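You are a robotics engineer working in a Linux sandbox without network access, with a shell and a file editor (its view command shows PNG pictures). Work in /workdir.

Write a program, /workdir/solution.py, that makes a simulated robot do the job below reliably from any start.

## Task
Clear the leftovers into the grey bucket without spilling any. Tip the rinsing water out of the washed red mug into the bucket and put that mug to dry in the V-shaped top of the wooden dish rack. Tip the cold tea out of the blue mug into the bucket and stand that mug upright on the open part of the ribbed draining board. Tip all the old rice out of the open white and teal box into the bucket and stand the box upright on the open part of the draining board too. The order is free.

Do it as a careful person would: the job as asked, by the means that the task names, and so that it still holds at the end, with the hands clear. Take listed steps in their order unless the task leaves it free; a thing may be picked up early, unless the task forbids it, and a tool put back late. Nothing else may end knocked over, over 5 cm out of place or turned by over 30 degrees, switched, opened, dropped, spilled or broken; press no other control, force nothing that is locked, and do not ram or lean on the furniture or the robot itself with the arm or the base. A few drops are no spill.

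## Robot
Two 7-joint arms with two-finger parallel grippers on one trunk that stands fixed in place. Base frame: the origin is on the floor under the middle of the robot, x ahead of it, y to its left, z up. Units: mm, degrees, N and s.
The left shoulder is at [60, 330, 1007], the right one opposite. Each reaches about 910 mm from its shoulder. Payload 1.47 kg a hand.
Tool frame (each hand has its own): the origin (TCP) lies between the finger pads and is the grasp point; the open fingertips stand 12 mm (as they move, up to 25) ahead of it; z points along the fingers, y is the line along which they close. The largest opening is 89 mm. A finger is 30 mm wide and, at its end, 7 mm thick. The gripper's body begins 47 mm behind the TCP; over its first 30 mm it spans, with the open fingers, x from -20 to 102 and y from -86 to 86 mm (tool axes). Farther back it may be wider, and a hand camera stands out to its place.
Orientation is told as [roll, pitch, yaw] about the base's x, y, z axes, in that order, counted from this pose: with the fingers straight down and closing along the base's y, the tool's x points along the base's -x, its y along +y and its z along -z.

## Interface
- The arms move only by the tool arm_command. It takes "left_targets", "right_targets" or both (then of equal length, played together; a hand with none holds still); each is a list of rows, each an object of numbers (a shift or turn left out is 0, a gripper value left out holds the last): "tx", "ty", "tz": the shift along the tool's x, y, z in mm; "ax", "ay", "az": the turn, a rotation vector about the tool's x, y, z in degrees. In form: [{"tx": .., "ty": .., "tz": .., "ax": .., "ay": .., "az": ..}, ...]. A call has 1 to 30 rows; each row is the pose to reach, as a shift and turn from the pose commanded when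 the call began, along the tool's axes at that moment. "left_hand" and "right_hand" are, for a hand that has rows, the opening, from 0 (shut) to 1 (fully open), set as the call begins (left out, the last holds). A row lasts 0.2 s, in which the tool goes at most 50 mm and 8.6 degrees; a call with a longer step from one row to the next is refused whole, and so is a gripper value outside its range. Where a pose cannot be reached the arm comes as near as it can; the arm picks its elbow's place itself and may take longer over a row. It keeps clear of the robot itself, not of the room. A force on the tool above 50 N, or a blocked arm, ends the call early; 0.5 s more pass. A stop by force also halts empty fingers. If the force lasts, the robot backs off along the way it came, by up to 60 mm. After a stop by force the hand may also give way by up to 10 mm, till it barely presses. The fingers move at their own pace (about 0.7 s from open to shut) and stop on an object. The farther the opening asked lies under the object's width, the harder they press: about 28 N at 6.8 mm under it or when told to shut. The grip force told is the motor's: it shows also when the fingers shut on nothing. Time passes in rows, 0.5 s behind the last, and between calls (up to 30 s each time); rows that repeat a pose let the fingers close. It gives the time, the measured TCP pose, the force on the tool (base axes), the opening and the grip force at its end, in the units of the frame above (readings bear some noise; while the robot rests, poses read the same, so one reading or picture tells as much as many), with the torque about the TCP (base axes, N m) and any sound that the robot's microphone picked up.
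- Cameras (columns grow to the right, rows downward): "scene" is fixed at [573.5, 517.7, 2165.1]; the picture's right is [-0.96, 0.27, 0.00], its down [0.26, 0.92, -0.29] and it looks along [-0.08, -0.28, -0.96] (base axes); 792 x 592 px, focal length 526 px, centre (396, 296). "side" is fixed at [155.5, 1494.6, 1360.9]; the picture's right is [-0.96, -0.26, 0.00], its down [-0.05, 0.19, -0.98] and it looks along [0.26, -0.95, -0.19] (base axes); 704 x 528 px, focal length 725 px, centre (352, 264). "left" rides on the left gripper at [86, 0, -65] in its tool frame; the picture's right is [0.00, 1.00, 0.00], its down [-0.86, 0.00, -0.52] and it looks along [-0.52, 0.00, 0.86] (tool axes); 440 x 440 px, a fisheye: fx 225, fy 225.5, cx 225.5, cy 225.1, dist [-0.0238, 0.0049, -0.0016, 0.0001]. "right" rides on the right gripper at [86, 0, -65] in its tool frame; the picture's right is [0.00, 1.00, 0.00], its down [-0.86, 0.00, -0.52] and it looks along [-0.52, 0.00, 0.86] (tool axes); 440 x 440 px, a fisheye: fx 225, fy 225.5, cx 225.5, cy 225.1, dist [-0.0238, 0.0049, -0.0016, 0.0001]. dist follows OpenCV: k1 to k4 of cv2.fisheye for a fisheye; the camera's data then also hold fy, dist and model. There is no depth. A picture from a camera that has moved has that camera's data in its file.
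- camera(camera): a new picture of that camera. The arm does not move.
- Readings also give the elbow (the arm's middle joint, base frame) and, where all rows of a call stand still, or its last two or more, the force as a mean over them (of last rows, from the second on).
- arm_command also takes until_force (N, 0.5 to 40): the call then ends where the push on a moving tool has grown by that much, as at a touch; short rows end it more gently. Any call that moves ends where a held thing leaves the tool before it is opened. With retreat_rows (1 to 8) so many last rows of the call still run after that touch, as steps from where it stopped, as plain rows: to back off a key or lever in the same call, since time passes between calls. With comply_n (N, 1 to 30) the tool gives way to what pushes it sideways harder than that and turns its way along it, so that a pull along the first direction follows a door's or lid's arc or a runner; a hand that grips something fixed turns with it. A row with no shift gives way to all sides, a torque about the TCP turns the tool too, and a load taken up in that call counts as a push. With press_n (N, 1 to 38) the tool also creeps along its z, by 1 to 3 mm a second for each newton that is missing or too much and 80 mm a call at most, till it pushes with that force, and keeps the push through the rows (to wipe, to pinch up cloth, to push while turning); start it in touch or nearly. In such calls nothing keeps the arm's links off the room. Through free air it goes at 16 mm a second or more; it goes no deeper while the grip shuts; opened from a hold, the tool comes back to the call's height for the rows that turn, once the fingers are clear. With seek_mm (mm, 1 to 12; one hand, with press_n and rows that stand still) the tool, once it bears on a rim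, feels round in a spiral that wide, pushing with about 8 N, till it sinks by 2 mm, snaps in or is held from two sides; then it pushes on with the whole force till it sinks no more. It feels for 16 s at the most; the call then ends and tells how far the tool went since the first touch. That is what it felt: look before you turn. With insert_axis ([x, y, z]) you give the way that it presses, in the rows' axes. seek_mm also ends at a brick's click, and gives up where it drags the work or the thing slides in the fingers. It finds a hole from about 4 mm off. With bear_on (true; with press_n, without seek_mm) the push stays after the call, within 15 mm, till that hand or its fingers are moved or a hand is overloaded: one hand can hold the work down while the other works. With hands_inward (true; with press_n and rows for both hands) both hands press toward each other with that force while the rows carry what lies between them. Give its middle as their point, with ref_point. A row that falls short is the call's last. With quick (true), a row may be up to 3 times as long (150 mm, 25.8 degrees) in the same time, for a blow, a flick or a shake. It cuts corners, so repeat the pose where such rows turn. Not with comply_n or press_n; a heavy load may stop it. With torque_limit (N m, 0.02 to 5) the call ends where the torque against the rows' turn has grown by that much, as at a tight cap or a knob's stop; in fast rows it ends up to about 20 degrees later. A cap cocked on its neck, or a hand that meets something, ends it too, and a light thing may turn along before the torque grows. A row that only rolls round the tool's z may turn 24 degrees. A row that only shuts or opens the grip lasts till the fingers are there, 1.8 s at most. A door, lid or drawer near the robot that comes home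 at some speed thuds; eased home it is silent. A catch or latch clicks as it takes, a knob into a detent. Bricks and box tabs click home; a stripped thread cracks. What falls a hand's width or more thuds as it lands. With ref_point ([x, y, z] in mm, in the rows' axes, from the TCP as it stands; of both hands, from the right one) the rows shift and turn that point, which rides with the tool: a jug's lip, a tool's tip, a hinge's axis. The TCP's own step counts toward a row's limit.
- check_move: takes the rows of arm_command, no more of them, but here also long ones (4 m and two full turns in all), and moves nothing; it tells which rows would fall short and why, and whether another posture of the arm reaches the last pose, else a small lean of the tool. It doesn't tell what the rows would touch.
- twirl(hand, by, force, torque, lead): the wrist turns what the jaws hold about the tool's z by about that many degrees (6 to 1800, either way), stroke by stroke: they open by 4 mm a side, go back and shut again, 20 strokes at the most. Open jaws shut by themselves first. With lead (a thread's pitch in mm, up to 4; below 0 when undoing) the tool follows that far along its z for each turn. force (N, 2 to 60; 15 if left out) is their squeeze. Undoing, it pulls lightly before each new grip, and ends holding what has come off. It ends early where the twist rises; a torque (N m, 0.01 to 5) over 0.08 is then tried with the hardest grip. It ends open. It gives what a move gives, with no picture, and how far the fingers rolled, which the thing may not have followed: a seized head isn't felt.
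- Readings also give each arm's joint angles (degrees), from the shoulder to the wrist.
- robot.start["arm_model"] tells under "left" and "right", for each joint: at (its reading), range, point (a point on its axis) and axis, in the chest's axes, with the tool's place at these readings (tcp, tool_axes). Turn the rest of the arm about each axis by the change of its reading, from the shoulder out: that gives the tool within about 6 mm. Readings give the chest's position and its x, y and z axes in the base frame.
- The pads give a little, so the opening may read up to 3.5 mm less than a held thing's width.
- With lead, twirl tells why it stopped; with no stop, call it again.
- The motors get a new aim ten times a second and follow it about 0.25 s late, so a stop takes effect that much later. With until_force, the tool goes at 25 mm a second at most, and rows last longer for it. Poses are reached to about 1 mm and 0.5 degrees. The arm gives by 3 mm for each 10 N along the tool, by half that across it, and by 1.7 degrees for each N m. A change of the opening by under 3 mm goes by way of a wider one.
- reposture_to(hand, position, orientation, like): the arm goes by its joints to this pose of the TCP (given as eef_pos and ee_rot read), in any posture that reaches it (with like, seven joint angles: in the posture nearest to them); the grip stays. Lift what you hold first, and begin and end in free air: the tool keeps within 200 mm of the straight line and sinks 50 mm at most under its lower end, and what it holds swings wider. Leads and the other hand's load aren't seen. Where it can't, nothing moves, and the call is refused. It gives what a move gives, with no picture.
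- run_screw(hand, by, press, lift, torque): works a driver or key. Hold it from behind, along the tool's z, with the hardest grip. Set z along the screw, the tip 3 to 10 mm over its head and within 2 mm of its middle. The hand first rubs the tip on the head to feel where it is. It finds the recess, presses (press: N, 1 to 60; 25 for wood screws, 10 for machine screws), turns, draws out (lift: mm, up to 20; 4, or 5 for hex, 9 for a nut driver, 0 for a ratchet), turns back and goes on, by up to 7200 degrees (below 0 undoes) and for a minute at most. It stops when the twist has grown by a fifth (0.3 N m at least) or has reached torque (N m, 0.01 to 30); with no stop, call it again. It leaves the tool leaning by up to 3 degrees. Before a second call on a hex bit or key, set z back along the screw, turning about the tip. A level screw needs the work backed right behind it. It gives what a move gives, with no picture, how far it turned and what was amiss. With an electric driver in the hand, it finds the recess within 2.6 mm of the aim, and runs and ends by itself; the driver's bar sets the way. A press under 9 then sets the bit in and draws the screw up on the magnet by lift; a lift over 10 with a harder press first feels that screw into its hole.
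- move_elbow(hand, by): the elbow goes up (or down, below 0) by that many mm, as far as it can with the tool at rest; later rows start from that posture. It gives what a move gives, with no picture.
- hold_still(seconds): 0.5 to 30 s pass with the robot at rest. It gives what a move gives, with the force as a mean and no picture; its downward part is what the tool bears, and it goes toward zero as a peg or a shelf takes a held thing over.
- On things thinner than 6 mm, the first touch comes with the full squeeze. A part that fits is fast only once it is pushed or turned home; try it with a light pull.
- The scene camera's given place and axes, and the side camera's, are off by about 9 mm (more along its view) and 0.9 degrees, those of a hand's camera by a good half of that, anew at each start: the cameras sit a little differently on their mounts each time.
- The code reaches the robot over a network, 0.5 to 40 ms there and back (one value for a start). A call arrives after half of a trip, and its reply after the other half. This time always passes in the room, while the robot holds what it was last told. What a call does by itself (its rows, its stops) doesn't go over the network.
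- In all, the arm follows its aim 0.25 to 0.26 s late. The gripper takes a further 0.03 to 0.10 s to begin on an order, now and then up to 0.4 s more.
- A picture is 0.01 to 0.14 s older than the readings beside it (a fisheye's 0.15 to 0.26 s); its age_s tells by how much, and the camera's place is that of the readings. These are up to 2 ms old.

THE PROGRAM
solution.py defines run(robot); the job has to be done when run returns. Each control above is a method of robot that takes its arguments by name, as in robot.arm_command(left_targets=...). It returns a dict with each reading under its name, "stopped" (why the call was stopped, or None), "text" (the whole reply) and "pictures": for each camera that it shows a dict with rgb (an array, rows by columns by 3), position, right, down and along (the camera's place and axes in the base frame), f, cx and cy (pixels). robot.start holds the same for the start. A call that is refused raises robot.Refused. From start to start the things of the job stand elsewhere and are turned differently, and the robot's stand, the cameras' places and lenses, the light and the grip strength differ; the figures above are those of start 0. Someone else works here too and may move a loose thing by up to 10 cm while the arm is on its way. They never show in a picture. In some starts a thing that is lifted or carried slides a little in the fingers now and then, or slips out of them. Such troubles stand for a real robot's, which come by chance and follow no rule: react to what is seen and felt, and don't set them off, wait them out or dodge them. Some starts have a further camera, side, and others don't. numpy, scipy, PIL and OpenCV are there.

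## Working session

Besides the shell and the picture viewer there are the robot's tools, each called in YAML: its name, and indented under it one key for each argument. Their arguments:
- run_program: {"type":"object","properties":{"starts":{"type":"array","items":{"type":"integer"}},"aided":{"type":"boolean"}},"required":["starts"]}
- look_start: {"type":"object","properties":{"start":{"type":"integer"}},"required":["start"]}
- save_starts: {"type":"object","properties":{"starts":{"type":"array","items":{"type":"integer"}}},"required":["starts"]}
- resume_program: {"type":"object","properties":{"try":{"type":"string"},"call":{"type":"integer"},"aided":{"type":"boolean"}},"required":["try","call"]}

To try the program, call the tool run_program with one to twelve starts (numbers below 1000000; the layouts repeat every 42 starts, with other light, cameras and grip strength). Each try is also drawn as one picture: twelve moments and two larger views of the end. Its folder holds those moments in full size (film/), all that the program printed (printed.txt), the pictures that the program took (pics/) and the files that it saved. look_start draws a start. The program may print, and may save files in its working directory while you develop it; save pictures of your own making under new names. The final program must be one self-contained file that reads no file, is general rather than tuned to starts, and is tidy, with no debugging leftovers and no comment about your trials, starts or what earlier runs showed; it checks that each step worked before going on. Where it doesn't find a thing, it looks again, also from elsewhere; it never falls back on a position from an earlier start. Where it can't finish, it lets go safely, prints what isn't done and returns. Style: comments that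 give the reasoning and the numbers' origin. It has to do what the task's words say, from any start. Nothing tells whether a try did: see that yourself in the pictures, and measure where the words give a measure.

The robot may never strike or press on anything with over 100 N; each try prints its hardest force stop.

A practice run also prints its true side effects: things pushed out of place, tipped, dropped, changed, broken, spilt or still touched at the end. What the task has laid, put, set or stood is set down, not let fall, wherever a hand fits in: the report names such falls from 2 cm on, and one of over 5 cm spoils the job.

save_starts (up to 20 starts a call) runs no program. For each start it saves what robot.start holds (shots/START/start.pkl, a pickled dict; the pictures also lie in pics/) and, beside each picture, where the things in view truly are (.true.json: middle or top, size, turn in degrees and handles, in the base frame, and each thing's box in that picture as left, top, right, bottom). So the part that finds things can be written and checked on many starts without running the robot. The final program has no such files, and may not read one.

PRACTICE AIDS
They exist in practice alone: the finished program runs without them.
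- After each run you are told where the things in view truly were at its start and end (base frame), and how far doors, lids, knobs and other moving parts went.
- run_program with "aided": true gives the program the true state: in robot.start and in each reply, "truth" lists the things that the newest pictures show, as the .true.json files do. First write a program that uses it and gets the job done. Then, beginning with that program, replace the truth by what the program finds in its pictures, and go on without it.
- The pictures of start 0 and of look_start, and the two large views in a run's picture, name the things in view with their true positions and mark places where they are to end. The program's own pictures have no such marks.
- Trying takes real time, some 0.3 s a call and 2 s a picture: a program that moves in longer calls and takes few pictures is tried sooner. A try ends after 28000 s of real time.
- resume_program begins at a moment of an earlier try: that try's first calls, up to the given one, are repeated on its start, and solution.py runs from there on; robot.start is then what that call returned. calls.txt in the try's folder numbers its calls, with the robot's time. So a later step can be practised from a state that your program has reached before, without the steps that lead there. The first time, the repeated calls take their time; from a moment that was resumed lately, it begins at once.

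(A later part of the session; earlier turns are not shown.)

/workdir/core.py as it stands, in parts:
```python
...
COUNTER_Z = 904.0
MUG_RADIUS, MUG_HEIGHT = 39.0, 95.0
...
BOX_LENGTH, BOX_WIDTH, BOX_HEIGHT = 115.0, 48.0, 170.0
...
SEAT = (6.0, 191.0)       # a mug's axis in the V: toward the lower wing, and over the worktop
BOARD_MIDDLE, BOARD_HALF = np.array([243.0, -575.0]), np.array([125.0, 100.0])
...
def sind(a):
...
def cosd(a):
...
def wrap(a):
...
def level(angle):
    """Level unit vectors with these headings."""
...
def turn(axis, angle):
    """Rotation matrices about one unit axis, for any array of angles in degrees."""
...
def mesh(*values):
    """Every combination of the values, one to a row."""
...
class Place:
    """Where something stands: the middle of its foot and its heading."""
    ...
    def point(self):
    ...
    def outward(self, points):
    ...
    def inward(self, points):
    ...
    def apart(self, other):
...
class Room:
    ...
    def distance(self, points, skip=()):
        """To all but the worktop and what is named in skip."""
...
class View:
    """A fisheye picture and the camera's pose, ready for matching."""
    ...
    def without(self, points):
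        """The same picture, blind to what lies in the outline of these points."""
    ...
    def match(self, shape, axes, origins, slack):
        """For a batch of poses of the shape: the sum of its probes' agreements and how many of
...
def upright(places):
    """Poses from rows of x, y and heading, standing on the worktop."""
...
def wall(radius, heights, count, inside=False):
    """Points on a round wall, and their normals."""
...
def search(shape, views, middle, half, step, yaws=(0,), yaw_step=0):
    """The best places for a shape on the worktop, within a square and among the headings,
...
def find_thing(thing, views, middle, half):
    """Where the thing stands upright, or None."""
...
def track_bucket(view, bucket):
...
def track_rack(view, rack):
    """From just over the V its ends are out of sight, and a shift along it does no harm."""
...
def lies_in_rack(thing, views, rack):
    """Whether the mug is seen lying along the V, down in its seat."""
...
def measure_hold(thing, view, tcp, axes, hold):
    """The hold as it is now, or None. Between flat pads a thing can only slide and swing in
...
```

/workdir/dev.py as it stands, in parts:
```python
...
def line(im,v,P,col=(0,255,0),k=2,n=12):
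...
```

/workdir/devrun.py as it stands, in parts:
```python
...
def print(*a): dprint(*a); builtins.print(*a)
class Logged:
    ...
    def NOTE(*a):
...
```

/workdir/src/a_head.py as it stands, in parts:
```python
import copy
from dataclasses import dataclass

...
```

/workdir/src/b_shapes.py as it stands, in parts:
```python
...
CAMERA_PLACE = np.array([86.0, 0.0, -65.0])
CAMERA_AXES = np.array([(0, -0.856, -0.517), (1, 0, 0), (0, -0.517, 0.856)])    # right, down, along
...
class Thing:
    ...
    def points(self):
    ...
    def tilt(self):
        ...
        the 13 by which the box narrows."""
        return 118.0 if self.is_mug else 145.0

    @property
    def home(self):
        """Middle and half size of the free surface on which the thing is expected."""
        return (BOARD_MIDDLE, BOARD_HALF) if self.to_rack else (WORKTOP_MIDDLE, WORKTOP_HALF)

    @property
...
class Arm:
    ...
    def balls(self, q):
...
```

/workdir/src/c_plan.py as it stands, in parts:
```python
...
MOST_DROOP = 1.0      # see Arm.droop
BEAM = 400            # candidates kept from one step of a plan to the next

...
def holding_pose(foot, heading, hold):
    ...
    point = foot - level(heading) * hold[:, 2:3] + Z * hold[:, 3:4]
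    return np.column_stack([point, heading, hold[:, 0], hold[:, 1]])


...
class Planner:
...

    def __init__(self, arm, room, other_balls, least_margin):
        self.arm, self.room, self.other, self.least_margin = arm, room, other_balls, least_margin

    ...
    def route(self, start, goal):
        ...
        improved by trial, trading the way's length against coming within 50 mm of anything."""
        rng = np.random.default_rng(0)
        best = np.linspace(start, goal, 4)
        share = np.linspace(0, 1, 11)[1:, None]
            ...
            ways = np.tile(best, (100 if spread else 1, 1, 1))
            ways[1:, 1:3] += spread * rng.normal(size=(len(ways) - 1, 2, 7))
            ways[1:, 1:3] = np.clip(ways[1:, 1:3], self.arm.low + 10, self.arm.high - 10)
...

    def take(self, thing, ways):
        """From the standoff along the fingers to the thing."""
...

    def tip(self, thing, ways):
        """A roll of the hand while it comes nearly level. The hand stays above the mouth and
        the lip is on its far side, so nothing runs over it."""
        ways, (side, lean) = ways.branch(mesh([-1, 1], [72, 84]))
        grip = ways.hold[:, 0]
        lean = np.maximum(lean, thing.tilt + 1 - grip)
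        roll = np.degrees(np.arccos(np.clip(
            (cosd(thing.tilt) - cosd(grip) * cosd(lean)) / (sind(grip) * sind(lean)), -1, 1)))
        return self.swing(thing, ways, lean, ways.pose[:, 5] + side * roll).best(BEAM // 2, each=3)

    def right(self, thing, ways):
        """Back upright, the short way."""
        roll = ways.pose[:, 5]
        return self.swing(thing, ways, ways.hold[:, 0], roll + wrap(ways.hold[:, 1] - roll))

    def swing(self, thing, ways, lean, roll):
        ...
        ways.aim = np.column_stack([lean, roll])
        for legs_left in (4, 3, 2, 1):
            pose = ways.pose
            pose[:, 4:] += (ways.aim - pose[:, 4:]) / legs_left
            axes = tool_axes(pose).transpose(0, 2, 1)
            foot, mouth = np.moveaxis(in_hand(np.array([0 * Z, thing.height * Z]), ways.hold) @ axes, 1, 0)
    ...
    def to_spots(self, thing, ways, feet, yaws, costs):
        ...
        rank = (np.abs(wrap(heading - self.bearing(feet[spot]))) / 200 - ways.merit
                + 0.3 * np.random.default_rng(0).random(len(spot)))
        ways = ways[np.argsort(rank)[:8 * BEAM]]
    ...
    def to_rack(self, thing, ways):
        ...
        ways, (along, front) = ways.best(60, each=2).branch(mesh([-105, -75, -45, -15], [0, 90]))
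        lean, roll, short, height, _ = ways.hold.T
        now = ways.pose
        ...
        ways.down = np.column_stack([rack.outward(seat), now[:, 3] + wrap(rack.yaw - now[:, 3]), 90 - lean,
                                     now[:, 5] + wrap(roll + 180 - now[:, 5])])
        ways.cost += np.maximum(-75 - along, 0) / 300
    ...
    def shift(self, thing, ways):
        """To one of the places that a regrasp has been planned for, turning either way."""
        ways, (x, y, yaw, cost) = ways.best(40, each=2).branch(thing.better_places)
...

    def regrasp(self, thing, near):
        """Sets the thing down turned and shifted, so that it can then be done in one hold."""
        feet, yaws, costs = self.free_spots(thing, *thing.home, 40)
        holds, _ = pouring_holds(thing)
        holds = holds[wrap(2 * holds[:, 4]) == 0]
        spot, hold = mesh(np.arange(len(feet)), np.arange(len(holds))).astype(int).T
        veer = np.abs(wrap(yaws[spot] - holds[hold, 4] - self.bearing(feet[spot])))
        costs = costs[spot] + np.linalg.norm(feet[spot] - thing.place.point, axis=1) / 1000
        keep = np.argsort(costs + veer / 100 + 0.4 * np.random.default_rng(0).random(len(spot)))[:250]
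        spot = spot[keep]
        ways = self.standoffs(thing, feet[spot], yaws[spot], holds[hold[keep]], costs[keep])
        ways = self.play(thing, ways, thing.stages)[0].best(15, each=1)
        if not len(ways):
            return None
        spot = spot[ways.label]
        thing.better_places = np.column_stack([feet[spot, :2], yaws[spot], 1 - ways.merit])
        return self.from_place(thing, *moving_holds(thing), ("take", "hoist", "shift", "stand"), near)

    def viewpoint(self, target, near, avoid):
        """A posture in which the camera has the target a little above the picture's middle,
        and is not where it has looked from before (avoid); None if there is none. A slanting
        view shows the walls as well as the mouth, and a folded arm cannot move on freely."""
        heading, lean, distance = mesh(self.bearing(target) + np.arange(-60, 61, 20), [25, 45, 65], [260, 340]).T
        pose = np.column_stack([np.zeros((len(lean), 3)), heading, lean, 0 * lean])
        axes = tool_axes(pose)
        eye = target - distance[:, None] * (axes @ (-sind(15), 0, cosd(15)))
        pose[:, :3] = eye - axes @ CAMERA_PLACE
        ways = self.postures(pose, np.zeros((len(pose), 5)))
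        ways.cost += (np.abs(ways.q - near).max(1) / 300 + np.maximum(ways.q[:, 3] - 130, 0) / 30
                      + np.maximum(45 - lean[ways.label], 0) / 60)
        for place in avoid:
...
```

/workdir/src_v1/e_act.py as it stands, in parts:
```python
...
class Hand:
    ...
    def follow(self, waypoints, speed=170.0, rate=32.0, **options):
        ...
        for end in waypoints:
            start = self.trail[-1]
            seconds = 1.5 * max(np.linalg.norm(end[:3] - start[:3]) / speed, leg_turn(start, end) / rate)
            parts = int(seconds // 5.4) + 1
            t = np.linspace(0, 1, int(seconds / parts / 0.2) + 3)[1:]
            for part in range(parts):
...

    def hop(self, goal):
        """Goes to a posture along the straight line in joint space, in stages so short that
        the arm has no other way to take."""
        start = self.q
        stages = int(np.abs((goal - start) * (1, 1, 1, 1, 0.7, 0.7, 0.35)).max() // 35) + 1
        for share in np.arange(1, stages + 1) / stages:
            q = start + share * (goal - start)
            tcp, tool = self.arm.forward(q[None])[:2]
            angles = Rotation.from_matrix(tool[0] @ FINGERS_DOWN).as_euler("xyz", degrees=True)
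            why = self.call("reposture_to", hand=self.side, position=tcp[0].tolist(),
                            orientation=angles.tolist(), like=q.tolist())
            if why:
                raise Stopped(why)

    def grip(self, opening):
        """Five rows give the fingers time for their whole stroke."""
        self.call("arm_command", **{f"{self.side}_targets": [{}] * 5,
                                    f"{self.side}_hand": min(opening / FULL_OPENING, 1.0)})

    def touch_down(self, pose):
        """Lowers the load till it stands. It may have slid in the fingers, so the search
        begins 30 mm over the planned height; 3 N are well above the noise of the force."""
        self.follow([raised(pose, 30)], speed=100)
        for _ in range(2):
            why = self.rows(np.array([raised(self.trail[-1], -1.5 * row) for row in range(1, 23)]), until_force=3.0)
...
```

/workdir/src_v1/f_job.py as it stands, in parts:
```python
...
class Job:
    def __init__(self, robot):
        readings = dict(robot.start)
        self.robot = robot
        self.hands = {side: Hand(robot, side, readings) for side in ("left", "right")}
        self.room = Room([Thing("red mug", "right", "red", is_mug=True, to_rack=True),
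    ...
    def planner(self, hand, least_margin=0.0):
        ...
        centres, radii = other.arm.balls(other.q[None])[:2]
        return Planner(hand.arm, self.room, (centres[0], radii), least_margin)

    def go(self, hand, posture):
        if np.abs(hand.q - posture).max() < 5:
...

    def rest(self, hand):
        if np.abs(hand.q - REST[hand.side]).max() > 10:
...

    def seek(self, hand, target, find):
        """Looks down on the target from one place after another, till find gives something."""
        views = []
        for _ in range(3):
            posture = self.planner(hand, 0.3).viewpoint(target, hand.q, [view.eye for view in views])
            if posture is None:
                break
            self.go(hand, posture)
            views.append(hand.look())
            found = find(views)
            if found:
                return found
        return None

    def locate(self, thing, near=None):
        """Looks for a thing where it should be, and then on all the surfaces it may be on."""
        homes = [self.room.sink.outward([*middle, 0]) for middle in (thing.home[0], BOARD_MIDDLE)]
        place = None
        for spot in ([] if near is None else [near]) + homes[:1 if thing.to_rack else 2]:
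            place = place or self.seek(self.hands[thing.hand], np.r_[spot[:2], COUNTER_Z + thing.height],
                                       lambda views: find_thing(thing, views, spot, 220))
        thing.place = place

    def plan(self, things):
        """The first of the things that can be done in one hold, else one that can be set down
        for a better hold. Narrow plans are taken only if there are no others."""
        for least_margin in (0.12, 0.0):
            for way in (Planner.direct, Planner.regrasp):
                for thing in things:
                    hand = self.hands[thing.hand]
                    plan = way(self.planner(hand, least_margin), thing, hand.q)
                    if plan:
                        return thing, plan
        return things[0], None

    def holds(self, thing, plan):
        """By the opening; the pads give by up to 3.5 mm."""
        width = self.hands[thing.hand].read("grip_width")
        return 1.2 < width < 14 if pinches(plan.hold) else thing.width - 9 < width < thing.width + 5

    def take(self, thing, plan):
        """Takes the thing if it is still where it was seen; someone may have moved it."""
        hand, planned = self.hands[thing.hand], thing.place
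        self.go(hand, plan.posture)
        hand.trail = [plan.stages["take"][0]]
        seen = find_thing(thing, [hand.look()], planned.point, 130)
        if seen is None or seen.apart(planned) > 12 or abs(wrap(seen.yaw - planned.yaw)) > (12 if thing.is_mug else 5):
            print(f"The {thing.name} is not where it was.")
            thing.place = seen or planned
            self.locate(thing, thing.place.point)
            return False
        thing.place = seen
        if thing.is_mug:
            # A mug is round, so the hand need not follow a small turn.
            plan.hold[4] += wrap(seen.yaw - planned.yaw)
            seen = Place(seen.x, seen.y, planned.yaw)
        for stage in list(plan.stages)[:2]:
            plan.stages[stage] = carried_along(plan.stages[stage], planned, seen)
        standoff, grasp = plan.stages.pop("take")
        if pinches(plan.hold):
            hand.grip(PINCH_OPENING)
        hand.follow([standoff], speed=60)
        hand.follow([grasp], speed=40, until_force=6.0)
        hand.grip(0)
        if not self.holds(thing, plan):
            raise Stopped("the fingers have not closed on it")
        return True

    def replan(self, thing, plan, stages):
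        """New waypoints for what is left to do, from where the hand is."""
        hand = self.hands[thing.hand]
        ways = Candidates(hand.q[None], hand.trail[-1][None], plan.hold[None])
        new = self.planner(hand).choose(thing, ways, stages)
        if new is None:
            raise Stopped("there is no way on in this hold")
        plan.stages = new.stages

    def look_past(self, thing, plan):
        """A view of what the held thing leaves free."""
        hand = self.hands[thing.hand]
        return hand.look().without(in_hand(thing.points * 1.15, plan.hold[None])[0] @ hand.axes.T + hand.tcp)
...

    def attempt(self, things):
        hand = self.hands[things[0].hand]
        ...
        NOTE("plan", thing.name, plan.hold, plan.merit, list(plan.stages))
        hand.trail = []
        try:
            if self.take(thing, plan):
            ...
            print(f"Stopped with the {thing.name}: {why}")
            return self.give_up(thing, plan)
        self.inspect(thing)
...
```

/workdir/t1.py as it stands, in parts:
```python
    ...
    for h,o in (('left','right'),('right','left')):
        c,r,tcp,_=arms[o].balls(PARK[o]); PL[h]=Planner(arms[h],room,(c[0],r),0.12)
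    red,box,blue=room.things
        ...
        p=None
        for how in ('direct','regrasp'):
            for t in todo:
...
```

```bash
cd /workdir; python3 - <<'E'
p='src/c_plan.py'; s=open(p).read()
# absolute roll, and holds that are unfit to pour with
a=s.index("    def tip(self"); b=s.index("    def right(self")
s=s[:a]+'''    def tip(self, thing, ways):
        """A roll of the hand while it comes nearly level. The hand stays above the mouth and
        the lip is on its far side, so nothing runs over it. That takes a hand that leans,
        and the pads have to be on the wall, not on the rim or the flaps."""
        ways = ways[(ways.hold[:, 0] > 36) & (ways.hold[:, 3] < thing.highest_hold)]
        ways, (side, lean) = ways.branch(mesh([-1, 1], [72, 84]))
        grip = ways.hold[:, 0]
        lean = np.maximum(lean, thing.tilt + 1 - grip)
        roll = side * np.degrees(np.arccos(np.clip(
            (cosd(thing.tilt) - cosd(grip) * cosd(lean)) / (sind(grip) * sind(lean)), -1, 1)))
        return self.swing(thing, ways, lean, roll).best(BEAM // 2, each=3)

'''+s[b:]
s=s.replace('''        """Back upright, the short way."""
        roll = ways.pose[:, 5]
        return self.swing(thing, ways, ways.hold[:, 0], roll + wrap(ways.hold[:, 1] - roll))''','''        """Back upright."""
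        return self.swing(thing, ways, ways.hold[:, 0], ways.hold[:, 1])''')
s=s.replace('''        for legs_left in (4, 3, 2, 1):
            pose = ways.pose''','''        for legs_left in (4, 3, 2, 1):
            if not len(ways):
                break
            pose = ways.pose''')
s=s.replace("lean, roll, short, height, _ = ways.hold.T","lean, _, short, height, _ = ways.hold.T").replace("now[:, 5] + wrap(roll + 180 - now[:, 5])","now[:, 5] + wrap(180 - now[:, 5])")
s=s.replace('''        """To one of the places that a regrasp has been planned for, turning either way."""''','''        """To one of the thing's better places, turning either way."""''')
a=s.index("    def regrasp(self"); b=s.index("    def viewpoint(")
s=s[:a]+'''    def regrasp(self, thing, near):
        """Sets the thing down turned and shifted, so that it can then be done in one hold."""
        feet, yaws, costs = self.free_spots(thing, *thing.home, 40)
        holds, _ = pouring_holds(thing)
        holds = holds[wrap(2 * holds[:, 4]) == 0]
        spot, hold = mesh(np.arange(len(feet)), np.arange(len(holds))).astype(int).T
        veer = np.abs(wrap(yaws[spot] - holds[hold, 4] - self.bearing(feet[spot])))
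        costs = costs[spot] + np.linalg.norm(feet[spot] - thing.place.point, axis=1) / 1000
        keep = np.argsort(costs + veer / 100 + 0.4 * self.rng.random(len(spot)))[:250]
        spot = spot[keep]
        ways = self.standoffs(thing, feet[spot], yaws[spot], holds[hold[keep]], costs[keep])
        ways = self.play(thing, ways, thing.stages)[0].best(20, each=1)
        spot = spot[ways.label]
        thing.better_places = np.column_stack([feet[spot, :2], yaws[spot], 1 - ways.merit])
        return self.from_place(thing, *moving_holds(thing), MOVING, near) if len(ways) else None

    def open_places(self, thing):
        """Places with much room round them, toward the front, where the walls and the tap are far."""
        feet, yaws, costs = self.free_spots(thing, *thing.home, 30)
        costs += np.linalg.norm(self.room.sink.inward(feet)[:, :2] - thing.home[0] + (30, 0), axis=1) / 200
        keep = np.argsort(costs + 0.3 * self.rng.random(len(costs)))[:50]
        return np.column_stack([feet[keep, :2], yaws[keep], costs[keep]])

    def clear(self, thing, near):
        """Only gets the thing out of a corner, so that more can be done with it afterward."""
        places = self.open_places(thing)
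        thing.better_places = places[np.linalg.norm(places[:, :2] - thing.place.point[:2], axis=1) > 40]
        return self.from_place(thing, *moving_holds(thing), MOVING, near)

'''+s[b:]
s=s.replace("BEAM = 400 ",'MOVING = ("take", "hoist", "shift", "stand")\nBEAM = 400 ')
s=s.replace('''    def __init__(self, arm, room, other_balls, least_margin):
        self.arm, self.room, self.other, self.least_margin = arm, room, other_balls, least_margin''','''    def __init__(self, arm, room, other_balls, least_margin, rng):
        self.arm, self.room, self.other, self.least_margin, self.rng = arm, room, other_balls, least_margin, rng''')
s=s.replace("        rng = np.random.default_rng(0)\n","").replace("spread * rng.normal","spread * self.rng.normal").replace("0.3 * np.random.default_rng(0).random(len(spot))","0.3 * self.rng.random(len(spot))")
open(p,'w').write(s)

p='src/b_shapes.py'; s=open(p).read()
s=s.replace('''        return 118.0 if self.is_mug else 145.0
''','''        return 118.0 if self.is_mug else 145.0

    @property
    def highest_hold(self):
        """Above this the pads have less than half their face on the upright wall."""
        return MUG_HEIGHT - 2 if self.is_mug else BOX_HEIGHT - 16
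''')
open(p,'w').write(s)

p='src/e_act.py'; s=open(p).read()
s=s.replace('''            start = self.trail[-1]
            seconds = 1.5''','''            start = self.trail[-1]
            if np.allclose(start, end):
                continue
            seconds = 1.5''')
a=s.index("    def hop(self"); b=s.index("    def grip(self")
s=s[:a]+'''    def hop(self, goal):
        """Goes to a posture along the straight line in joint space, in stages so short that
        the arm has no other way to take. Gives False as soon as it leaves that line."""
        start, self.trail = self.q, []
        stages = int(np.abs((goal - start) * (1, 1, 1, 1, 0.7, 0.7, 0.35)).max() // 20) + 1
        for share in np.arange(1, stages + 1) / stages:
            q = start + share * (goal - start)
            tcp, tool = self.arm.forward(q[None])[:2]
            angles = Rotation.from_matrix(tool[0] @ FINGERS_DOWN).as_euler("xyz", degrees=True)
            why = self.call("reposture_to", hand=self.side, position=tcp[0].tolist(),
                            orientation=angles.tolist(), like=q.tolist())
            if why:
                raise Stopped(why)
            if self.off(q) > 45:
                NOTE("off", self.off(q), self.q, q)
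                return False
        return True

    def off(self, posture):
        """How far any part of the arm is from where it would be in that posture."""
        here, there = self.arm.balls(np.array([self.q, posture]))[0]
        return np.linalg.norm(here - there, axis=1).max()

'''+s[b:]
a=s.index("    def touch_down(self")
s=s[:a]+'''    def touch_down(self, pose, doubt=30.0):
        """Lowers the load till it stands. It may have slid in the fingers, so the search
        begins well over the planned height; 3 N are well above the noise of the force."""
        self.follow([raised(pose, doubt)], speed=100)
        for _ in range(int(doubt // 30) + 1):
            why = self.rows(np.array([raised(self.trail[-1], -1.5 * row) for row in range(1, 23)]), until_force=3.0)
            self.trail.append(np.r_[self.tcp, pose[3:]])
            if why:
                return
        raise Stopped("there is nothing to set it on")

    def look(self, of="room"):
        """A picture is up to 0.26 s old, so the arm rests first."""
        self.call("hold_still", seconds=0.6)
        picture = self.robot.camera(camera=self.side)["pictures"][self.side]
        axes = self.axes @ CAMERA_AXES
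        return View(picture, self.tcp + self.axes @ CAMERA_PLACE + axes @ self.camera_shift, axes, of)
'''
open(p,'w').write(s)

p='src/f_job.py'; s=open(p).read()
s=s.replace('''        self.robot = robot
        self.hands''','''        self.robot, self.rng = robot, np.random.default_rng(0)
        self.hands''').replace("(centres[0], radii), least_margin)","(centres[0], radii), least_margin, self.rng)")
a=s.index("    def go(self"); b=s.index("    def rest(self")
s=s[:a]+'''    def travel(self, hand, posture):
        """Tells whether the hand got there. The elbow may end higher than it was asked to."""
        route = [posture] if hand.off(posture) < 20 else self.planner(hand).route(hand.q, posture)
        if route is None:
            return False
        return all(hand.hop(via) for via in route) or np.linalg.norm(hand.tcp - hand.arm.forward(posture[None])[0]) < 8

    def go(self, hand, posture):
        """Takes the empty hand to a posture. Where the arm strays, the rest of the way is planned
        anew; where that does not help, it goes by one of the high postures of the survey."""
        for detour in [None] * 3 + [np.array(q, float) for side, q in SURVEY if side == hand.side]:
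            try:
                if detour is not None:
                    self.travel(hand, detour)
                if self.travel(hand, posture):
                    return
            except self.robot.Refused:
                continue
        raise Stopped("the arm has no free way")

'''+s[b:]
a=s.index("    def seek(self"); b=s.index("    def holds(self")
s=s[:a]+'''    def seek(self, hand, target, find):
        """Looks at the target from one place after another, till find gives something. A hand
        that has just been at work there has it in sight already."""
        views = []
        for count in range(3):
            if count or not hand.trail or np.linalg.norm(hand.tcp - target) > 2 * STANDOFF:
                posture = self.planner(hand, 0.3).viewpoint(target, hand.q, [view.eye for view in views])
                if posture is None:
                    break
                self.go(hand, posture)
            views.append(hand.look())
            found = find(views)
            if found:
                return found
        return None

    def locate(self, thing, near=None):
        """Looks for a thing where it should be, and then on all the surfaces it may be on."""
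        homes = [self.room.sink.outward([*middle, 0]) for middle in (thing.home[0], BOARD_MIDDLE)]
        place = None
        for spot, half in ([] if near is None else [(near, 130)]) + [(home, 220) for home in homes[:2 - thing.to_rack]]:
            place = place or self.seek(self.hands[thing.hand], np.r_[spot[:2], COUNTER_Z + thing.height],
                                       lambda views: find_thing(thing, views, spot, half))
        thing.place = place

    def plan(self, things):
        """The first of the things that can be done in one hold, else one that can be set down
        for a better hold. Narrow plans are taken only if there are no others."""
        for least_margin in (0.12, 0.0):
            for way in (Planner.direct, Planner.regrasp, Planner.clear):
                for thing in things:
                    if way is Planner.clear and least_margin and thing.tries > 1:
                        continue
                    hand = self.hands[thing.hand]
                    plan = way(self.planner(hand, least_margin), thing, hand.q)
                    if plan:
                        return thing, plan
        return things[0], None

'''+s[b:]
a=s.index("    def take(self"); b=s.index("    def attempt(self")
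s=s[:a]+'''    def take(self, thing, plan):
        """Takes the thing if it is still where it was seen; someone may have moved it."""
        hand, planned = self.hands[thing.hand], thing.place
        self.go(hand, plan.posture)
        hand.trail = [plan.stages["take"][0]]
        seen = find_thing(thing, [hand.look()], planned.point, 130)
        if seen is None or seen.apart(planned) > 12 or abs(wrap(seen.yaw - planned.yaw)) > (12 if thing.is_mug else 5):
            print(f"The {thing.name} is not where it was.")
            thing.place, hand.trail = seen or planned, []
            self.locate(thing, thing.place.point)
            return False
        if hand.off(plan.posture) > 30 and not self.replan(thing, plan, tuple(plan.stages)):
            return False
        thing.place = seen
        if thing.is_mug:
            # A mug is round, so the hand need not follow a small turn.
            plan.hold[4] += wrap(seen.yaw - planned.yaw)
            seen = Place(seen.x, seen.y, planned.yaw)
        for stage in list(plan.stages)[:2]:
            plan.stages[stage] = carried_along(plan.stages[stage], planned, seen)
        standoff, grasp = plan.stages.pop("take")
        if pinches(plan.hold):
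            hand.grip(PINCH_OPENING)
        hand.follow([standoff], speed=60)
        hand.follow([grasp], speed=40, until_force=6.0)
        hand.grip(0)
        if not self.holds(thing, plan):
            raise Stopped("the fingers have not closed on it")
        hand.trail = [grasp]
        return True

    def replan(self, thing, plan, stages):
        """New waypoints for these stages, from where the hand is. Tells whether there are any."""
        hand = self.hands[thing.hand]
        new = self.planner(hand).choose(thing, Candidates(hand.q[None], hand.trail[-1][None], plan.hold[None]), stages)
        NOTE("replan", stages, new and new.merit)
        if new:
            plan.stages = new.stages
        return new is not None

    def plan_retreat(self, thing, plan, stage):
        """The hold no longer allows the rest, so the thing is to be set down for a new one,
        by choice where it came from. A tilted thing is first righted over the bucket."""
        thing.better_places = np.vstack([(thing.place.x, thing.place.y, thing.place.yaw, -1.0),
                                         self.planner(self.hands[thing.hand]).open_places(thing)])
        firsts = [("right",)] if stage in ("tip", "to_rack") else [(), ("lift",)]
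        if not any(self.replan(thing, plan, (*first, "shift", "stand")) for first in firsts):
            raise Stopped("there is no way on in this hold")

    def check_hold(self, thing, plan):
        """Sees how the thing sits in the fingers now. Gives whether it has slid by more than
        the measure's error (4 mm, 4 degrees), and a view of what it leaves free."""
        hand = self.hands[thing.hand]
        if not self.holds(thing, plan):
            raise Stopped("it has slipped out")
        if pinches(plan.hold):
            return False, None
        view = hand.look("load")
        hold = measure_hold(thing, view, hand.tcp, hand.axes, plan.hold)
        slid = hold is not None and np.abs(hold - plan.hold).max() > 6
        if slid:
            print(f"The {thing.name} has slid in the fingers.")
            plan.hold = hold
        return slid, view.without(in_hand(thing.points * (1.1, 1.1, 1), plan.hold[None])[0] @ hand.axes.T + hand.tcp)

    def tilt(self, thing, plan):
        foot, top = in_hand(np.array([0 * Z, Z]), plan.hold[None])[0] @ self.hands[thing.hand].axes.T
        return np.degrees(np.arccos(np.clip((top - foot)[2], -1, 1)))

    def carry(self, thing, plan):
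        """Plays the stages and looks after each. Where the thing has slid, or the bucket or the
        rack below has been moved, that stage and the rest are planned anew."""
        hand, room = self.hands[thing.hand], self.room
        for _ in range(20):
            stages = tuple(plan.stages)
            stage, path = stages[0], plan.stages.pop(stages[0])
            if stage in ("stand", "lay"):
                return self.set_down(thing, plan, path[1], in_rack=stage == "lay")
            hand.follow(path[1:], speed=100 if stage in ("lift", "hoist") else 170, rate=20 if stage == "tip" else 32)
            NOTE("stage", stage)
            if stage == "tip":
                # Time for the last drops or grains to leave.
                hand.call("hold_still", seconds=3.0)
            changed, view = self.check_hold(thing, plan)
            if stage == "tip":
                # The planned tilt has 12 degrees to spare.
                thing.emptied = self.tilt(thing, plan) > thing.tilt - 12
                stages = stages[1:] if thing.emptied else stages
                changed = changed or not thing.emptied
            if stage == "to_bucket" and (bucket := track_bucket(view, room.bucket)):
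                room.bucket, changed = bucket, True
            if stage == "to_rack" and (rack := track_rack(view, room.rack)):
                room.rack, changed = rack, True
            too_high = stage in ("lift", "hoist") and plan.hold[3] > thing.highest_hold
            if too_high or changed and not self.replan(thing, plan, stages):
                self.plan_retreat(thing, plan, stage)
        raise Stopped("it keeps sliding")

    def set_down(self, thing, plan, pose, doubt=30.0, in_rack=False):
        """Sets the thing down, lets go and draws the hand back along its fingers."""
        hand = self.hands[thing.hand]
        hand.touch_down(pose, doubt)
        NOTE("down", hand.tcp - pose[:3])
        if in_rack:
            # In the V the fingers open only as far as they must, and clear of the slats.
            thing.place = None
            hand.follow([raised(hand.trail[-1], 3)])
            hand.grip(thing.width + 6)
        else:
            foot = pose[:3] + level(pose[3]) * plan.hold[2]
            thing.place = Place(foot[0], foot[1], pose[3] + plan.hold[4])
            hand.grip(PINCH_OPENING if pinches(plan.hold) else FULL_OPENING)
        hand.follow([backed_off(hand.trail[-1], STANDOFF)], speed=70)
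        hand.grip(FULL_OPENING)

    def give_up(self, thing, plan):
        """After a stop. What is still held goes back the way it came, which is known to be free."""
        hand = self.hands[thing.hand]
        last = hand.tcp if hand.trail else thing.place.point
        if hand.trail and self.holds(thing, plan):
            hand.follow(hand.trail[-2:0:-1])
            down = holding_pose(thing.place.point, hand.trail[0][3:4], plan.hold[None])[0]
            self.set_down(thing, plan, down, doubt=max(hand.tcp[2] - down[2], 0))
            last = thing.place.point
        elif hand.trail:
            hand.grip(PINCH_OPENING if pinches(plan.hold) else FULL_OPENING)
            hand.follow([backed_off(hand.trail[-1], STANDOFF)], speed=70)
            hand.grip(FULL_OPENING)
        self.locate(thing, last)

    def inspect(self, thing):
        """Sees whether the thing is where it is to end."""
        hand, room = self.hands[thing.hand], self.room
        if thing.to_rack and thing.place is None:
            seat = room.rack.outward([-60, *SEAT])
            thing.done = thing.emptied and bool(self.seek(hand, seat, lambda views: lies_in_rack(thing, views, room.rack)))
            return
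        self.locate(thing, thing.place.point)
        thing.done = False
        if thing.place and thing.emptied and not thing.to_rack:
            foot = room.sink.inward(thing.place.outward(thing.points[thing.points[:, 2] == 0]))
            thing.done = bool((np.abs(foot[:, :2] - BOARD_MIDDLE) < BOARD_HALF + 6).all())

'''+s[b:]
s=s.replace("        hand.trail = []\n        try:","        try:")
open(p,'w').write(s)
for f in ('t1.py','t3.py'):
    s=open(f).read().replace("(c[0],r),0.12)","(c[0],r),0.12,np.random.default_rng(0))").replace("('direct','regrasp')","('direct','regrasp','clear')"); open(f,'w').write(s)
E
python3 build.py devrun.py; export OMP_NUM_THREADS=1 OPENBLAS_NUM_THREADS=1; python3 t1.py 7 & python3 t1.py 11 5; wait
```

```text
11 K[252. 410.] | re-red -1.70 l0 r-90 | red -0.11 l46 t180 | blu 0.41 l46 t180 | ric -0.45 l70 t0 26s
 7 K[302. 410.] | re-red -0.23 l0 r0 | re-red -0.68 l0 r0 | red -0.07 l46 t180 | blu 0.04 l46 t160 | ric -0.37 l70 t0 43s
 5 K[352. 460.] | re-red -1.40 l0 r-90 | red -0.08 l46 t180 | blu 0.28 l46 t30 | ric 0.02 l78 t180 30s
```

```bash
cd /workdir; python3 - <<'E'
p='src/f_job.py'; s=open(p).read()
a=s.index("    def holds(self"); b=s.index("    def take(self")
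s=s[:a]+'''    def holds(self, thing, plan):
        """By the squeeze and the opening; the pads give by up to 3.5 mm."""
        hand = self.hands[thing.hand]
        least, most = (1.2, 14) if pinches(plan.hold) else (thing.width - 9, thing.width + 5)
        return hand.read("grip_force") > 5 and least < hand.read("grip_width") < most

    def here(self, hand, plan):
        return Candidates(hand.q[None], hand.trail[-1][None], plan.hold[None])

'''+s[b:]
s=s.replace("choose(thing, Candidates(hand.q[None], hand.trail[-1][None], plan.hold[None]), stages)","choose(thing, self.here(hand, plan), stages)")
s=s.replace('''        self.go(hand, plan.posture)
        hand.trail = [plan''','''        hand.trail = []
        self.go(hand, plan.posture)
        hand.trail = [plan''')
a=s.index("    def give_up(self"); b=s.index("    def inspect(self")
s=s[:a]+'''    def put_back(self, thing, plan):
        """The thing goes back the way it came, which is known to be free. If even that is
        barred, it is set down on whatever is under it."""
        hand = self.hands[thing.hand]
        foot, heading = thing.place.point, hand.trail[0][3]
        try:
            hand.follow(hand.trail[-2:0:-1])
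        except Stopped:
            heading = hand.trail[-1][3]
            foot = np.r_[hand.tcp[:2], COUNTER_Z] + level(heading) * plan.hold[2]
        down = holding_pose(foot, [heading], plan.hold[None])[0]
        self.set_down(thing, plan, down, doubt=max(hand.tcp[2] - down[2], 0))

    def withdraw(self, thing, plan):
        """Opens the fingers and draws them back, as far as there is room."""
        hand = self.hands[thing.hand]
        hand.grip(PINCH_OPENING if pinches(plan.hold) else FULL_OPENING)
        ways, (distance,) = self.here(hand, plan).branch(mesh([STANDOFF, 60, 30]))
        ways = self.planner(hand, -0.3).advance(ways, backed_off(ways.pose, distance[:, None]),
                                                skip=(thing.name, "rack"), low=True)
        hand.follow(ways.pose[:1], speed=70)
        hand.grip(FULL_OPENING)

    def recover(self, thing, plan):
        """After a stop the hand is got free, and the thing is sought where it was last."""
        hand = self.hands[thing.hand]
        if hand.trail and self.holds(thing, plan):
            with contextlib.suppress(Stopped):
                self.put_back(thing, plan)
                return self.locate(thing, thing.place.point)
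        last = hand.tcp if hand.trail else thing.place.point
        if hand.trail:
            self.withdraw(thing, plan)
        self.locate(thing, last)

'''+s[b:]
s=s.replace("return self.give_up(thing, plan)","return self.recover(thing, plan)")
open(p,'w').write(s)
p='src/a_head.py'; s=open(p).read().replace("import copy\n","import contextlib\nimport copy\n"); open(p,'w').write(s)
p='src/c_plan.py'; s=open(p).read()
s=s.replace("return np.column_stack([point, heading, hold[:, 0], hold[:, 1]])","return np.column_stack([point, heading, hold[:, :2]])"); open(p,'w').write(s)
E
python3 build.py devrun.py; python3 -c "import solution"; cp -r src src_v2
```

```text
(no output)
```

run_program:
  starts: [13,14,7,11]
  aided: true

```text
start 13: the program ran to its end; ended at 416 s after 192 calls; force stops 0; side effects: none; picture: runs/015_start13/film.png
truly, at the start (base frame, mm): mug middle [559.0, -92.0, 951.0], turned 48.0 degrees; bucket middle [556.0, 145.0, 869.0], turned 6.0 degrees; dish rack top [621.0, -461.0, 1056.0], turned -90.0 degrees; mug middle [337.0, 508.0, 951.0], turned 13.0 degrees; draining board top [545.0, -165.0, 905.0], turned -90.0 degrees; fragrant rice box middle [479.0, 522.0, 989.0], turned 112.0 degrees; bucket handle middle [571.0, 13.0, 975.0], turned to 93.0 degrees (shut 93.0, open -93.0); tap spout middle [714.0, -10.0, 1160.0], turned to -0.0 degrees (shut 0.0, open 40.0)
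truly, at the end (base frame, mm): mug middle [543.0, -455.0, 1111.0], turned 71.0 degrees; bucket middle [556.0, 145.0, 869.0], turned 6.0 degrees; dish rack top [621.0, -461.0, 1056.0], turned -90.0 degrees; mug middle [628.0, -204.0, 952.0], turned -29.0 degrees; draining board top [545.0, -165.0, 905.0], turned -90.0 degrees; fragrant rice box middle [502.0, -102.0, 989.0], turned -1.0 degrees; dish rack wing middle [626.0, -451.0, 1040.0], turned to -0.0 degrees (shut 72.0, open 0.0); dish rack middle [621.0, -469.0, 1049.0], turned -90.0 degrees
truly, parts that move: bucket handle turns from 93 (shut) to -93 (open) degrees: 93 at the start, 93 to 93 on the way, 93 at the end; tap spout turns from 0 (shut) to 40 (open) degrees: -0 at the start, -0 to -0 on the way, -0 at the end; soap dispenser pump slides from 0 (shut) to 13 (open) mm: -0 at the start, -0 to -0 on the way, -0 at the end; cup shelf turns from 85 (shut) to 0 (open) degrees: -0 at the start, -0 to -0 on the way, -0 at the end; dish rack wing turns from 72 (shut) to 0 (open) degrees: -0 at the start, -0 to -0 on the way, -0 at the end; tap lever turns from 0 (shut) to 30 (open) degrees: 0 at the start, 0 to 0 on the way, 0 at the end; tap heat collar turns from 0 (shut) to 70 (open) degrees: 0 at the start, 0 to 0 on the way, 0 at the end; pepper mill head turns from 0 (shut) to 360 (open) degrees: -0 at the start, -0 to -0 on the way, -0 at the end
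The red mug has slid in the fingers.
The red mug is emptied and in its place.
The blue mug is emptied and in its place.
The rice box is emptied and in its place.

start 14: the program ran to its end; ended at 1506 s after 576 calls; force stops 0; side effects: rice box tipped; picture: runs/015_start14/film.png
truly, at the start (base frame, mm): mug middle [505.0, -132.0, 952.0], turned -11.0 degrees; bucket middle [595.0, 143.0, 869.0], turned -82.0 degrees; dish rack top [621.0, -461.0, 1056.0], turned -90.0 degrees; mug middle [306.0, 489.0, 951.0], turned -107.0 degrees; fragrant rice box middle [441.0, 508.0, 989.0], turned -91.0 degrees; bucket handle middle [464.0, 125.0, 975.0], turned to 93.0 degrees (shut 93.0, open -93.0); tap spout middle [714.0, -10.0, 1160.0], turned to -0.0 degrees (shut 0.0, open 40.0)
truly, at the end (base frame, mm): mug middle [501.0, -150.0, 952.0], turned -45.0 degrees; bucket middle [595.0, 143.0, 869.0], turned -82.0 degrees; dish rack top [620.0, -463.0, 1056.0], turned -90.0 degrees; mug middle [621.0, -167.0, 952.0], turned 111.0 degrees; draining board top [545.0, -165.0, 905.0], turned -90.0 degrees; fragrant rice box middle [464.0, 484.0, 965.0], turned -130.0 degrees; dish rack wing middle [625.0, -453.0, 1040.0], turned to -0.0 degrees (shut 72.0, open 0.0); dish rack middle [620.0, -471.0, 1049.0], turned -90.0 degrees
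truly, parts that move: bucket handle turns from 93 (shut) to -93 (open) degrees: 93 at the start, 93 to 93 on the way, 93 at the end; tap spout turns from 0 (shut) to 40 (open) degrees: -0 at the start, -0 to -0 on the way, -0 at the end; soap dispenser pump slides from 0 (shut) to 13 (open) mm: -0 at the start, -0 to -0 on the way, -0 at the end; cup shelf turns from 85 (shut) to 0 (open) degrees: -0 at the start, -0 to -0 on the way, -0 at the end; dish rack wing turns from 72 (shut) to 0 (open) degrees: -0 at the start, -0 to -0 on the way, -0 at the end; tap lever turns from 0 (shut) to 30 (open) degrees: 0 at the start, 0 to 0 on the way, 0 at the end; tap heat collar turns from 0 (shut) to 70 (open) degrees: 0 at the start, 0 to 0 on the way, 0 at the end; pepper mill head turns from 0 (shut) to 360 (open) degrees: -0 at the start, -0 to -0 on the way, -0 at the end
The red mug has slid in the fingers.
The red mug has slid in the fingers.
The red mug has slid in the fingers.
The red mug has slid in the fingers.
Stopped with the red mug: there is no way on in this hold
The red mug has slid in the fingers.
The red mug has slid in the fingers.
The red mug has slid in the fingers.
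The blue mug has slid in the fingers.
The rice box has slid in the fingers.
The rice box has slid in the fingers.
The rice box has slid in the fingers.
The rice box has slid in the fingers.
The rice box has slid in the fingers.
The rice box has slid in the fingers.
The rice box has slid in the fingers.
The rice box has slid in the fingers.
The rice box has slid in the fingers.
The rice box has slid in the fingers.
The rice box has slid in the fingers.
The rice box has slid in the fingers.
The rice box has slid in the fingers.
The red mug is emptied but not in its place.
The blue mug is emptied and in its place.
The rice box is not emptied.

start 7: the program ran to its end; ended at 681 s after 323 calls; force stops 0; side effects: none; picture: runs/015_start7/film.png
truly, at the start (base frame, mm): mug middle [638.0, -160.0, 952.0], turned -64.0 degrees; bucket middle [568.0, 127.0, 869.0], turned -89.0 degrees; dish rack top [630.0, -407.0, 1056.0], turned -91.0 degrees; mug middle [325.0, 555.0, 951.0], turned 45.0 degrees; draining board top [545.0, -165.0, 905.0], turned -90.0 degrees; fragrant rice box middle [551.0, 496.0, 989.0], turned -53.0 degrees; dish rack middle [630.0, -415.0, 1049.0], turned -91.0 degrees; dish rack wing middle [635.0, -397.0, 1040.0], turned to -0.0 degrees (shut 72.0, open 0.0); bucket handle middle [435.0, 124.0, 975.0], turned to 93.0 degrees (shut 93.0, open -93.0)
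truly, at the end (base frame, mm): mug middle [439.0, -124.0, 951.0], turned -166.0 degrees; bucket middle [568.0, 127.0, 869.0], turned -89.0 degrees; dish rack top [630.0, -407.0, 1056.0], turned -91.0 degrees; mug middle [605.0, -118.0, 951.0], turned 117.0 degrees; draining board top [545.0, -165.0, 905.0], turned -90.0 degrees; fragrant rice box middle [531.0, -141.0, 989.0], turned -90.0 degrees; dish rack middle [630.0, -415.0, 1049.0], turned -91.0 degrees; dish rack wing middle [635.0, -397.0, 1040.0], turned to -0.0 degrees (shut 72.0, open 0.0)
truly, parts that move: dish rack wing turns from 72 (shut) to 0 (open) degrees: -0 at the start, -0 to -0 on the way, -0 at the end; bucket handle turns from 93 (shut) to -93 (open) degrees: 93 at the start, 93 to 93 on the way, 93 at the end; soap dispenser pump slides from 0 (shut) to 13 (open) mm: -0 at the start, -0 to -0 on the way, -0 at the end; cup shelf turns from 85 (shut) to 0 (open) degrees: -0 at the start, -0 to -0 on the way, -0 at the end; tap spout turns from 0 (shut) to 40 (open) degrees: -0 at the start, -0 to -0 on the way, -0 at the end; tap lever turns from 0 (shut) to 30 (open) degrees: 0 at the start, 0 to 0 on the way, 0 at the end; tap heat collar turns from 0 (shut) to 70 (open) degrees: 0 at the start, 0 to 0 on the way, 0 at the end; pepper mill head turns from 0 (shut) to 360 (open) degrees: -0 at the start, -0 to -0 on the way, -0 at the end
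The red mug has slid in the fingers.
The red mug has slid in the fingers.
The red mug has slid in the fingers.
The red mug has slid in the fingers.
The red mug has slid in the fingers.
The red mug is not where it was.
The red mug is not where it was.
The red mug is not where it was.
The red mug is not where it was.
The red mug is not where it was.
The red mug is not where it was.
The red mug is not where it was.
The red mug is not where it was.
The rice box has slid in the fingers.
The red mug is not emptied.
The blue mug is emptied and in its place.
The rice box is emptied and in its place.

start 11: the program ran to its end; ended at 897 s after 363 calls; force stops 0; side effects: none; picture: runs/015_start11/film.png
truly, at the start (base frame, mm): mug middle [449.0, -229.0, 953.0], turned -18.0 degrees; bucket middle [520.0, 145.0, 869.0], turned -3.0 degrees; dish rack top [571.0, -461.0, 1056.0], turned -90.0 degrees; mug middle [414.0, 491.0, 951.0], turned -106.0 degrees; draining board top [495.0, -165.0, 905.0], turned -90.0 degrees; fragrant rice box middle [274.0, 609.0, 989.0], turned 18.0 degrees; bucket handle middle [513.0, 12.0, 975.0], turned to 93.0 degrees (shut 93.0, open -93.0); tap spout middle [664.0, -10.0, 1160.0], turned to -0.0 degrees (shut 0.0, open 40.0); tap lever middle [681.0, 9.0, 1010.0], turned to 0.0 degrees (shut 0.0, open 30.0)
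truly, at the end (base frame, mm): mug middle [451.0, -146.0, 952.0], turned -60.0 degrees; bucket middle [520.0, 145.0, 869.0], turned -3.0 degrees; dish rack top [571.0, -461.0, 1056.0], turned -90.0 degrees; mug middle [574.0, -177.0, 952.0], turned 119.0 degrees; draining board top [495.0, -165.0, 905.0], turned -90.0 degrees; fragrant rice box middle [518.0, -158.0, 989.0], turned -90.0 degrees; dish rack wing middle [576.0, -451.0, 1040.0], turned to -0.0 degrees (shut 72.0, open 0.0); dish rack middle [571.0, -469.0, 1049.0], turned -90.0 degrees; cup shelf middle [579.0, -318.0, 965.0], turned to -0.0 degrees (shut 85.0, open 0.0); teaspoon middle [400.0, 685.0, 911.0], turned 5.0 degrees
truly, parts that move: bucket handle turns from 93 (shut) to -93 (open) degrees: 93 at the start, 93 to 93 on the way, 93 at the end; tap spout turns from 0 (shut) to 40 (open) degrees: -0 at the start, -0 to -0 on the way, -0 at the end; tap lever turns from 0 (shut) to 30 (open) degrees: 0 at the start, 0 to 0 on the way, 0 at the end; soap dispenser pump slides from 0 (shut) to 13 (open) mm: -0 at the start, -0 to -0 on the way, -0 at the end; pepper mill head turns from 0 (shut) to 360 (open) degrees: -0 at the start, -0 to -0 on the way, -0 at the end; tap heat collar turns from 0 (shut) to 70 (open) degrees: 0 at the start, 0 to 0 on the way, 0 at the end; cup shelf turns from 85 (shut) to 0 (open) degrees: -0 at the start, -0 to -0 on the way, -0 at the end; dish rack wing turns from 72 (shut) to 0 (open) degrees: -0 at the start, -0 to -0 on the way, -0 at the end
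The red mug has slid in the fingers.
Stopped with the red mug: there is no way on in this hold
The red mug has slid in the fingers.
Stopped with the red mug: stopped in row 9 (right hand): the held thing left the tool; the commanded pose is now the measured one
The red mug has slid in the fingers.
The red mug has slid in the fingers.
The red mug has slid in the fingers.
Stopped with the red mug: stopped in row 14 (right hand): the force on the tool changed by as much as was asked; the commanded pose now lies on the row's line, as far along as the tool got
The blue mug has slid in the fingers.
The rice box has slid in the fingers.
The red mug is emptied but not in its place.
The blue mug is emptied and in its place.
The rice box is emptied and in its place.
```

```bash
cd /workdir; cat > lg.py <<'E'
import sys,re
run,a,b=sys.argv[1],int(sys.argv[2]),int(sys.argv[3]); on=a==0
for l in open(f'runs/{run}/dev.txt'):
    m=re.match(r'\s*(?:\[\w+\] )?(\d+) ',l)
    if m: on=a<=int(m[1])<=b
    if on and not re.search(r' (shift \[|track )',l):
        l=re.sub(r"', '",",",l); l=re.sub(r' +',' ',l).replace('. ',' ').replace('.]',']').replace('[ ','[').replace("'",""); l=re.sub(r' L \[.*','',l)
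        print(l.rstrip()[:150])
E
python3 lg.py 015_start14 20 215; python3 held.py 015_start14 | cut -c1-260 | head -8
```

```text
38 t38 sink (306.2,408.4,-0.1) 0.81
38 t38 bucket (586.8,143.1,0.0) 0.44
38 t38 rack (620.5,-462.8,-1.5) 0.57
38 t38 find red mug (488.0,-126.9,-12.0) 0.46 4.45 2.89
38 t38 find blue mug (313.2,507.2,-109.5) 0.44 2.19 2.16
38 t38 find rice box (441.5,507.6,89.3) 0.54
38 t38 plan red mug [0 0 0 73 180] -0.56 [take,hoist,shift,stand]
43 t74 find red mug (487.6,-128.2,-7.5) 0.36 0.63 0.20
47 t85 stage hoist 88.9 77.0
49 t86 hold [-11 -0 -6.8 85.1 184.5] 0.36
The red mug has slid in the fingers.
49 t86 replan (hoist,shift,stand) -0.08
50 t89 stage hoist 88.9 77.0
52 t90 hold [-31.2 -0 -50.5 104.9 184.5] 0.40
The red mug has slid in the fingers.
52 t90 replan (shift,stand) 1.00
53 t95 stage shift 88.9 77.0
55 t96 hold [-41.7 -0 -70.2 102.4 184.5] 0.49
The red mug has slid in the fingers.
55 t96 replan (shift,stand) 1.44
56 t100 stage shift 88.9 77.0
58 t101 hold [-41.2 -0 -67 102.1 184.5] 0.49
61 t112 down [1 1 -23.1] 88.9 77.0
 [moved] 62 red [448 -118 972] -11.0 37 -> [480 -122 952] -12.0 1
66 t120 find red mug (467.1,-119.4,97.5) 0.36 1.07 0.00
73 t128 find red mug (464.4,-117.7,-12.0) 0.45 2.55 0.71
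73 t128 plan red mug [46 0 7 76 190] -0.13 [take,lift,to_bucket,tip,to_rack,lay]
83 t143 find red mug (461.8,-117.7,-12.0) 0.38 1.00 0.87
87 t155 stage lift 88.9 79.4
89 t156 hold [47 0 7.8 74.3 190 ] 0.47
90 t162 stage to_bucket 88.9 79.4
92 t163 hold [45.5 0 7.4 75.4 190 ] 0.53
92 t163 replan (to_bucket,tip,to_rack,lay) -0.11
93 t169 stage to_bucket 88.9 79.4
95 t170 hold [46.3 0 6.5 74.9 190 ] 0.50
99 t186 stage tip 88.9 79.4
102 t191 hold [46.7 0 8 77.1 190 ] 0.56
104 t201 stage to_rack 88.9 76.9
106 t202 hold [-14 -0 12.8 85.6 190 ] 0.36
The red mug has slid in the fingers.
106 t202 replan (to_rack,lay) None
106 t202 replan (right,shift,stand) None
Stopped with the red mug: there is no way on in this hold
119 t255 down [0.8 -0.7 4.3] 88.9 76.9
 [moved] 120 red [484 -127 957] -22.0 6 -> [487 -127 952] -22.0 1
124 t262 find red mug (471.0,-119.9,106.5) 0.35 0.82 0.00
124 t262 plan red mug [0 0 0 73 180] 0.55 [take,hoist,shift,stand]
127 t294 find red mug (470.7,-119.9,-24.0) 0.37 0.64 0.20
131 t305 stage hoist 88.9 78.8
133 t306 hold [-10.5 -0 -6.7 84 168 ] 0.37
The red mug has slid in the fingers.
133 t306 replan (hoist,shift,stand) 0.94
134 t309 stage hoist 88.9 78.8
136 t310 hold [-28.2 -0 -43.8 103.1 168 ] 0.39
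The red mug has slid in the fingers.
136 t310 replan (shift,stand) 1.19
137 t315 stage shift 88.9 78.8
139 t316 hold [-41.2 -0 -70.2 101.6 168 ] 0.50
The red mug has slid in the fingers.
139 t316 replan (shift,stand) 1.36
140 t319 stage shift 88.9 78.8
142 t320 hold [-41.4 -0 -70.1 101.4 168 ] 0.50
145 t331 down [0.2 0.3 -26.4] 88.9 78.8
 [moved] 146 red [430 -114 972] -25.0 42 -> [471 -123 952] -23.0 1
150 t339 find red mug (459.0,-116.4,102.0) 0.38 1.07 0.00
154 t343 find red mug (454.9,-115.1,-22.5) 0.43 1.94 0.87
154 t343 plan red mug [36 0 0 73 0] 0.46 [take,hoist,shift,stand]
159 t378 find red mug (454.5,-115.6,-22.5) 0.30 0.57 0.57
163 t388 stage hoist 88.9 77.2
165 t389 hold [35 0 -0.4 73.6 0 ] 0.54
167 t393 stage shift 88.9 77.2
169 t394 hold [35 0 -0.4 73.8 0 ] 0.55
171 t402 down [-0.3 -1.3 0.9] 88.9 77.2
176 t409 find red mug (516.9,-167.6,-30.0) 0.30 0.58 0.58
176 t409 plan red mug [36 0 0 73 0] 0.36 [take,hoist,shift,stand]
179 t422 find red mug (517.3,-167.2,-30.0) 0.30 0.54 0.54
183 t432 stage hoist 88.9 77.9
185 t433 hold [34.7 0 -0.8 73.2 0 ] 0.54
187 t437 stage shift 88.9 77.9
189 t438 hold [34.6 0 -0.8 72.9 0 ] 0.55
191 t446 down [0.9 -0.2 -0.5] 88.9 77.9
196 t453 find red mug (547.2,-136.8,-30.0) 0.30 0.55 0.55
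196 t453 plan red mug [36 0 0 73 0] 0.60 [take,hoist,shift,stand]
199 t478 find red mug (547.2,-136.8,-30.0) 0.31 0.54 0.54
202 t488 stage hoist 88.9 77.2
204 t489 hold [34.7 0 0.9 73.6 0 ] 0.56
205 t492 stage shift 88.9 77.2
207 t494 hold [34.7 0 0.9 73.6 0 ] 0.55
209 t501 down [1.8 0.5 0.5] 88.9 77.2
214 t508 find red mug (520.0,-167.4,-45.0) 0.32 0.54 0.54
214 t508 plan red mug [36 0 0 73 0] 0.39 [take,hoist,shift,stand]
015_start14
 r mug c46 [-17.   0.  26.] w77.8 f20 |c60 [4 0 2] t36 w77 z1003
 r mug c86 [-28.   3.  12.] w79.4 f19 |c103 [2 1 6] t94 w79 z1236 |c104 [31 -3 26] t32 w77 z1238 |c108 [36 -3 26] t72 w77 z1114 |c114 [27 -3 27] t54 w77 z1118
 r mug c130 [-18.  -4.  25.] w78.8 f20
 r mug c162 [-0.  1. 30.] w77.2 f20
 r mug c182 [-1.  1. 30.] w77.9 f20
 r mug c201 [ 1.  0. 32.] w77.2 f20
 r mug c220 [-1.  1. 31.] w77.5 f20
```

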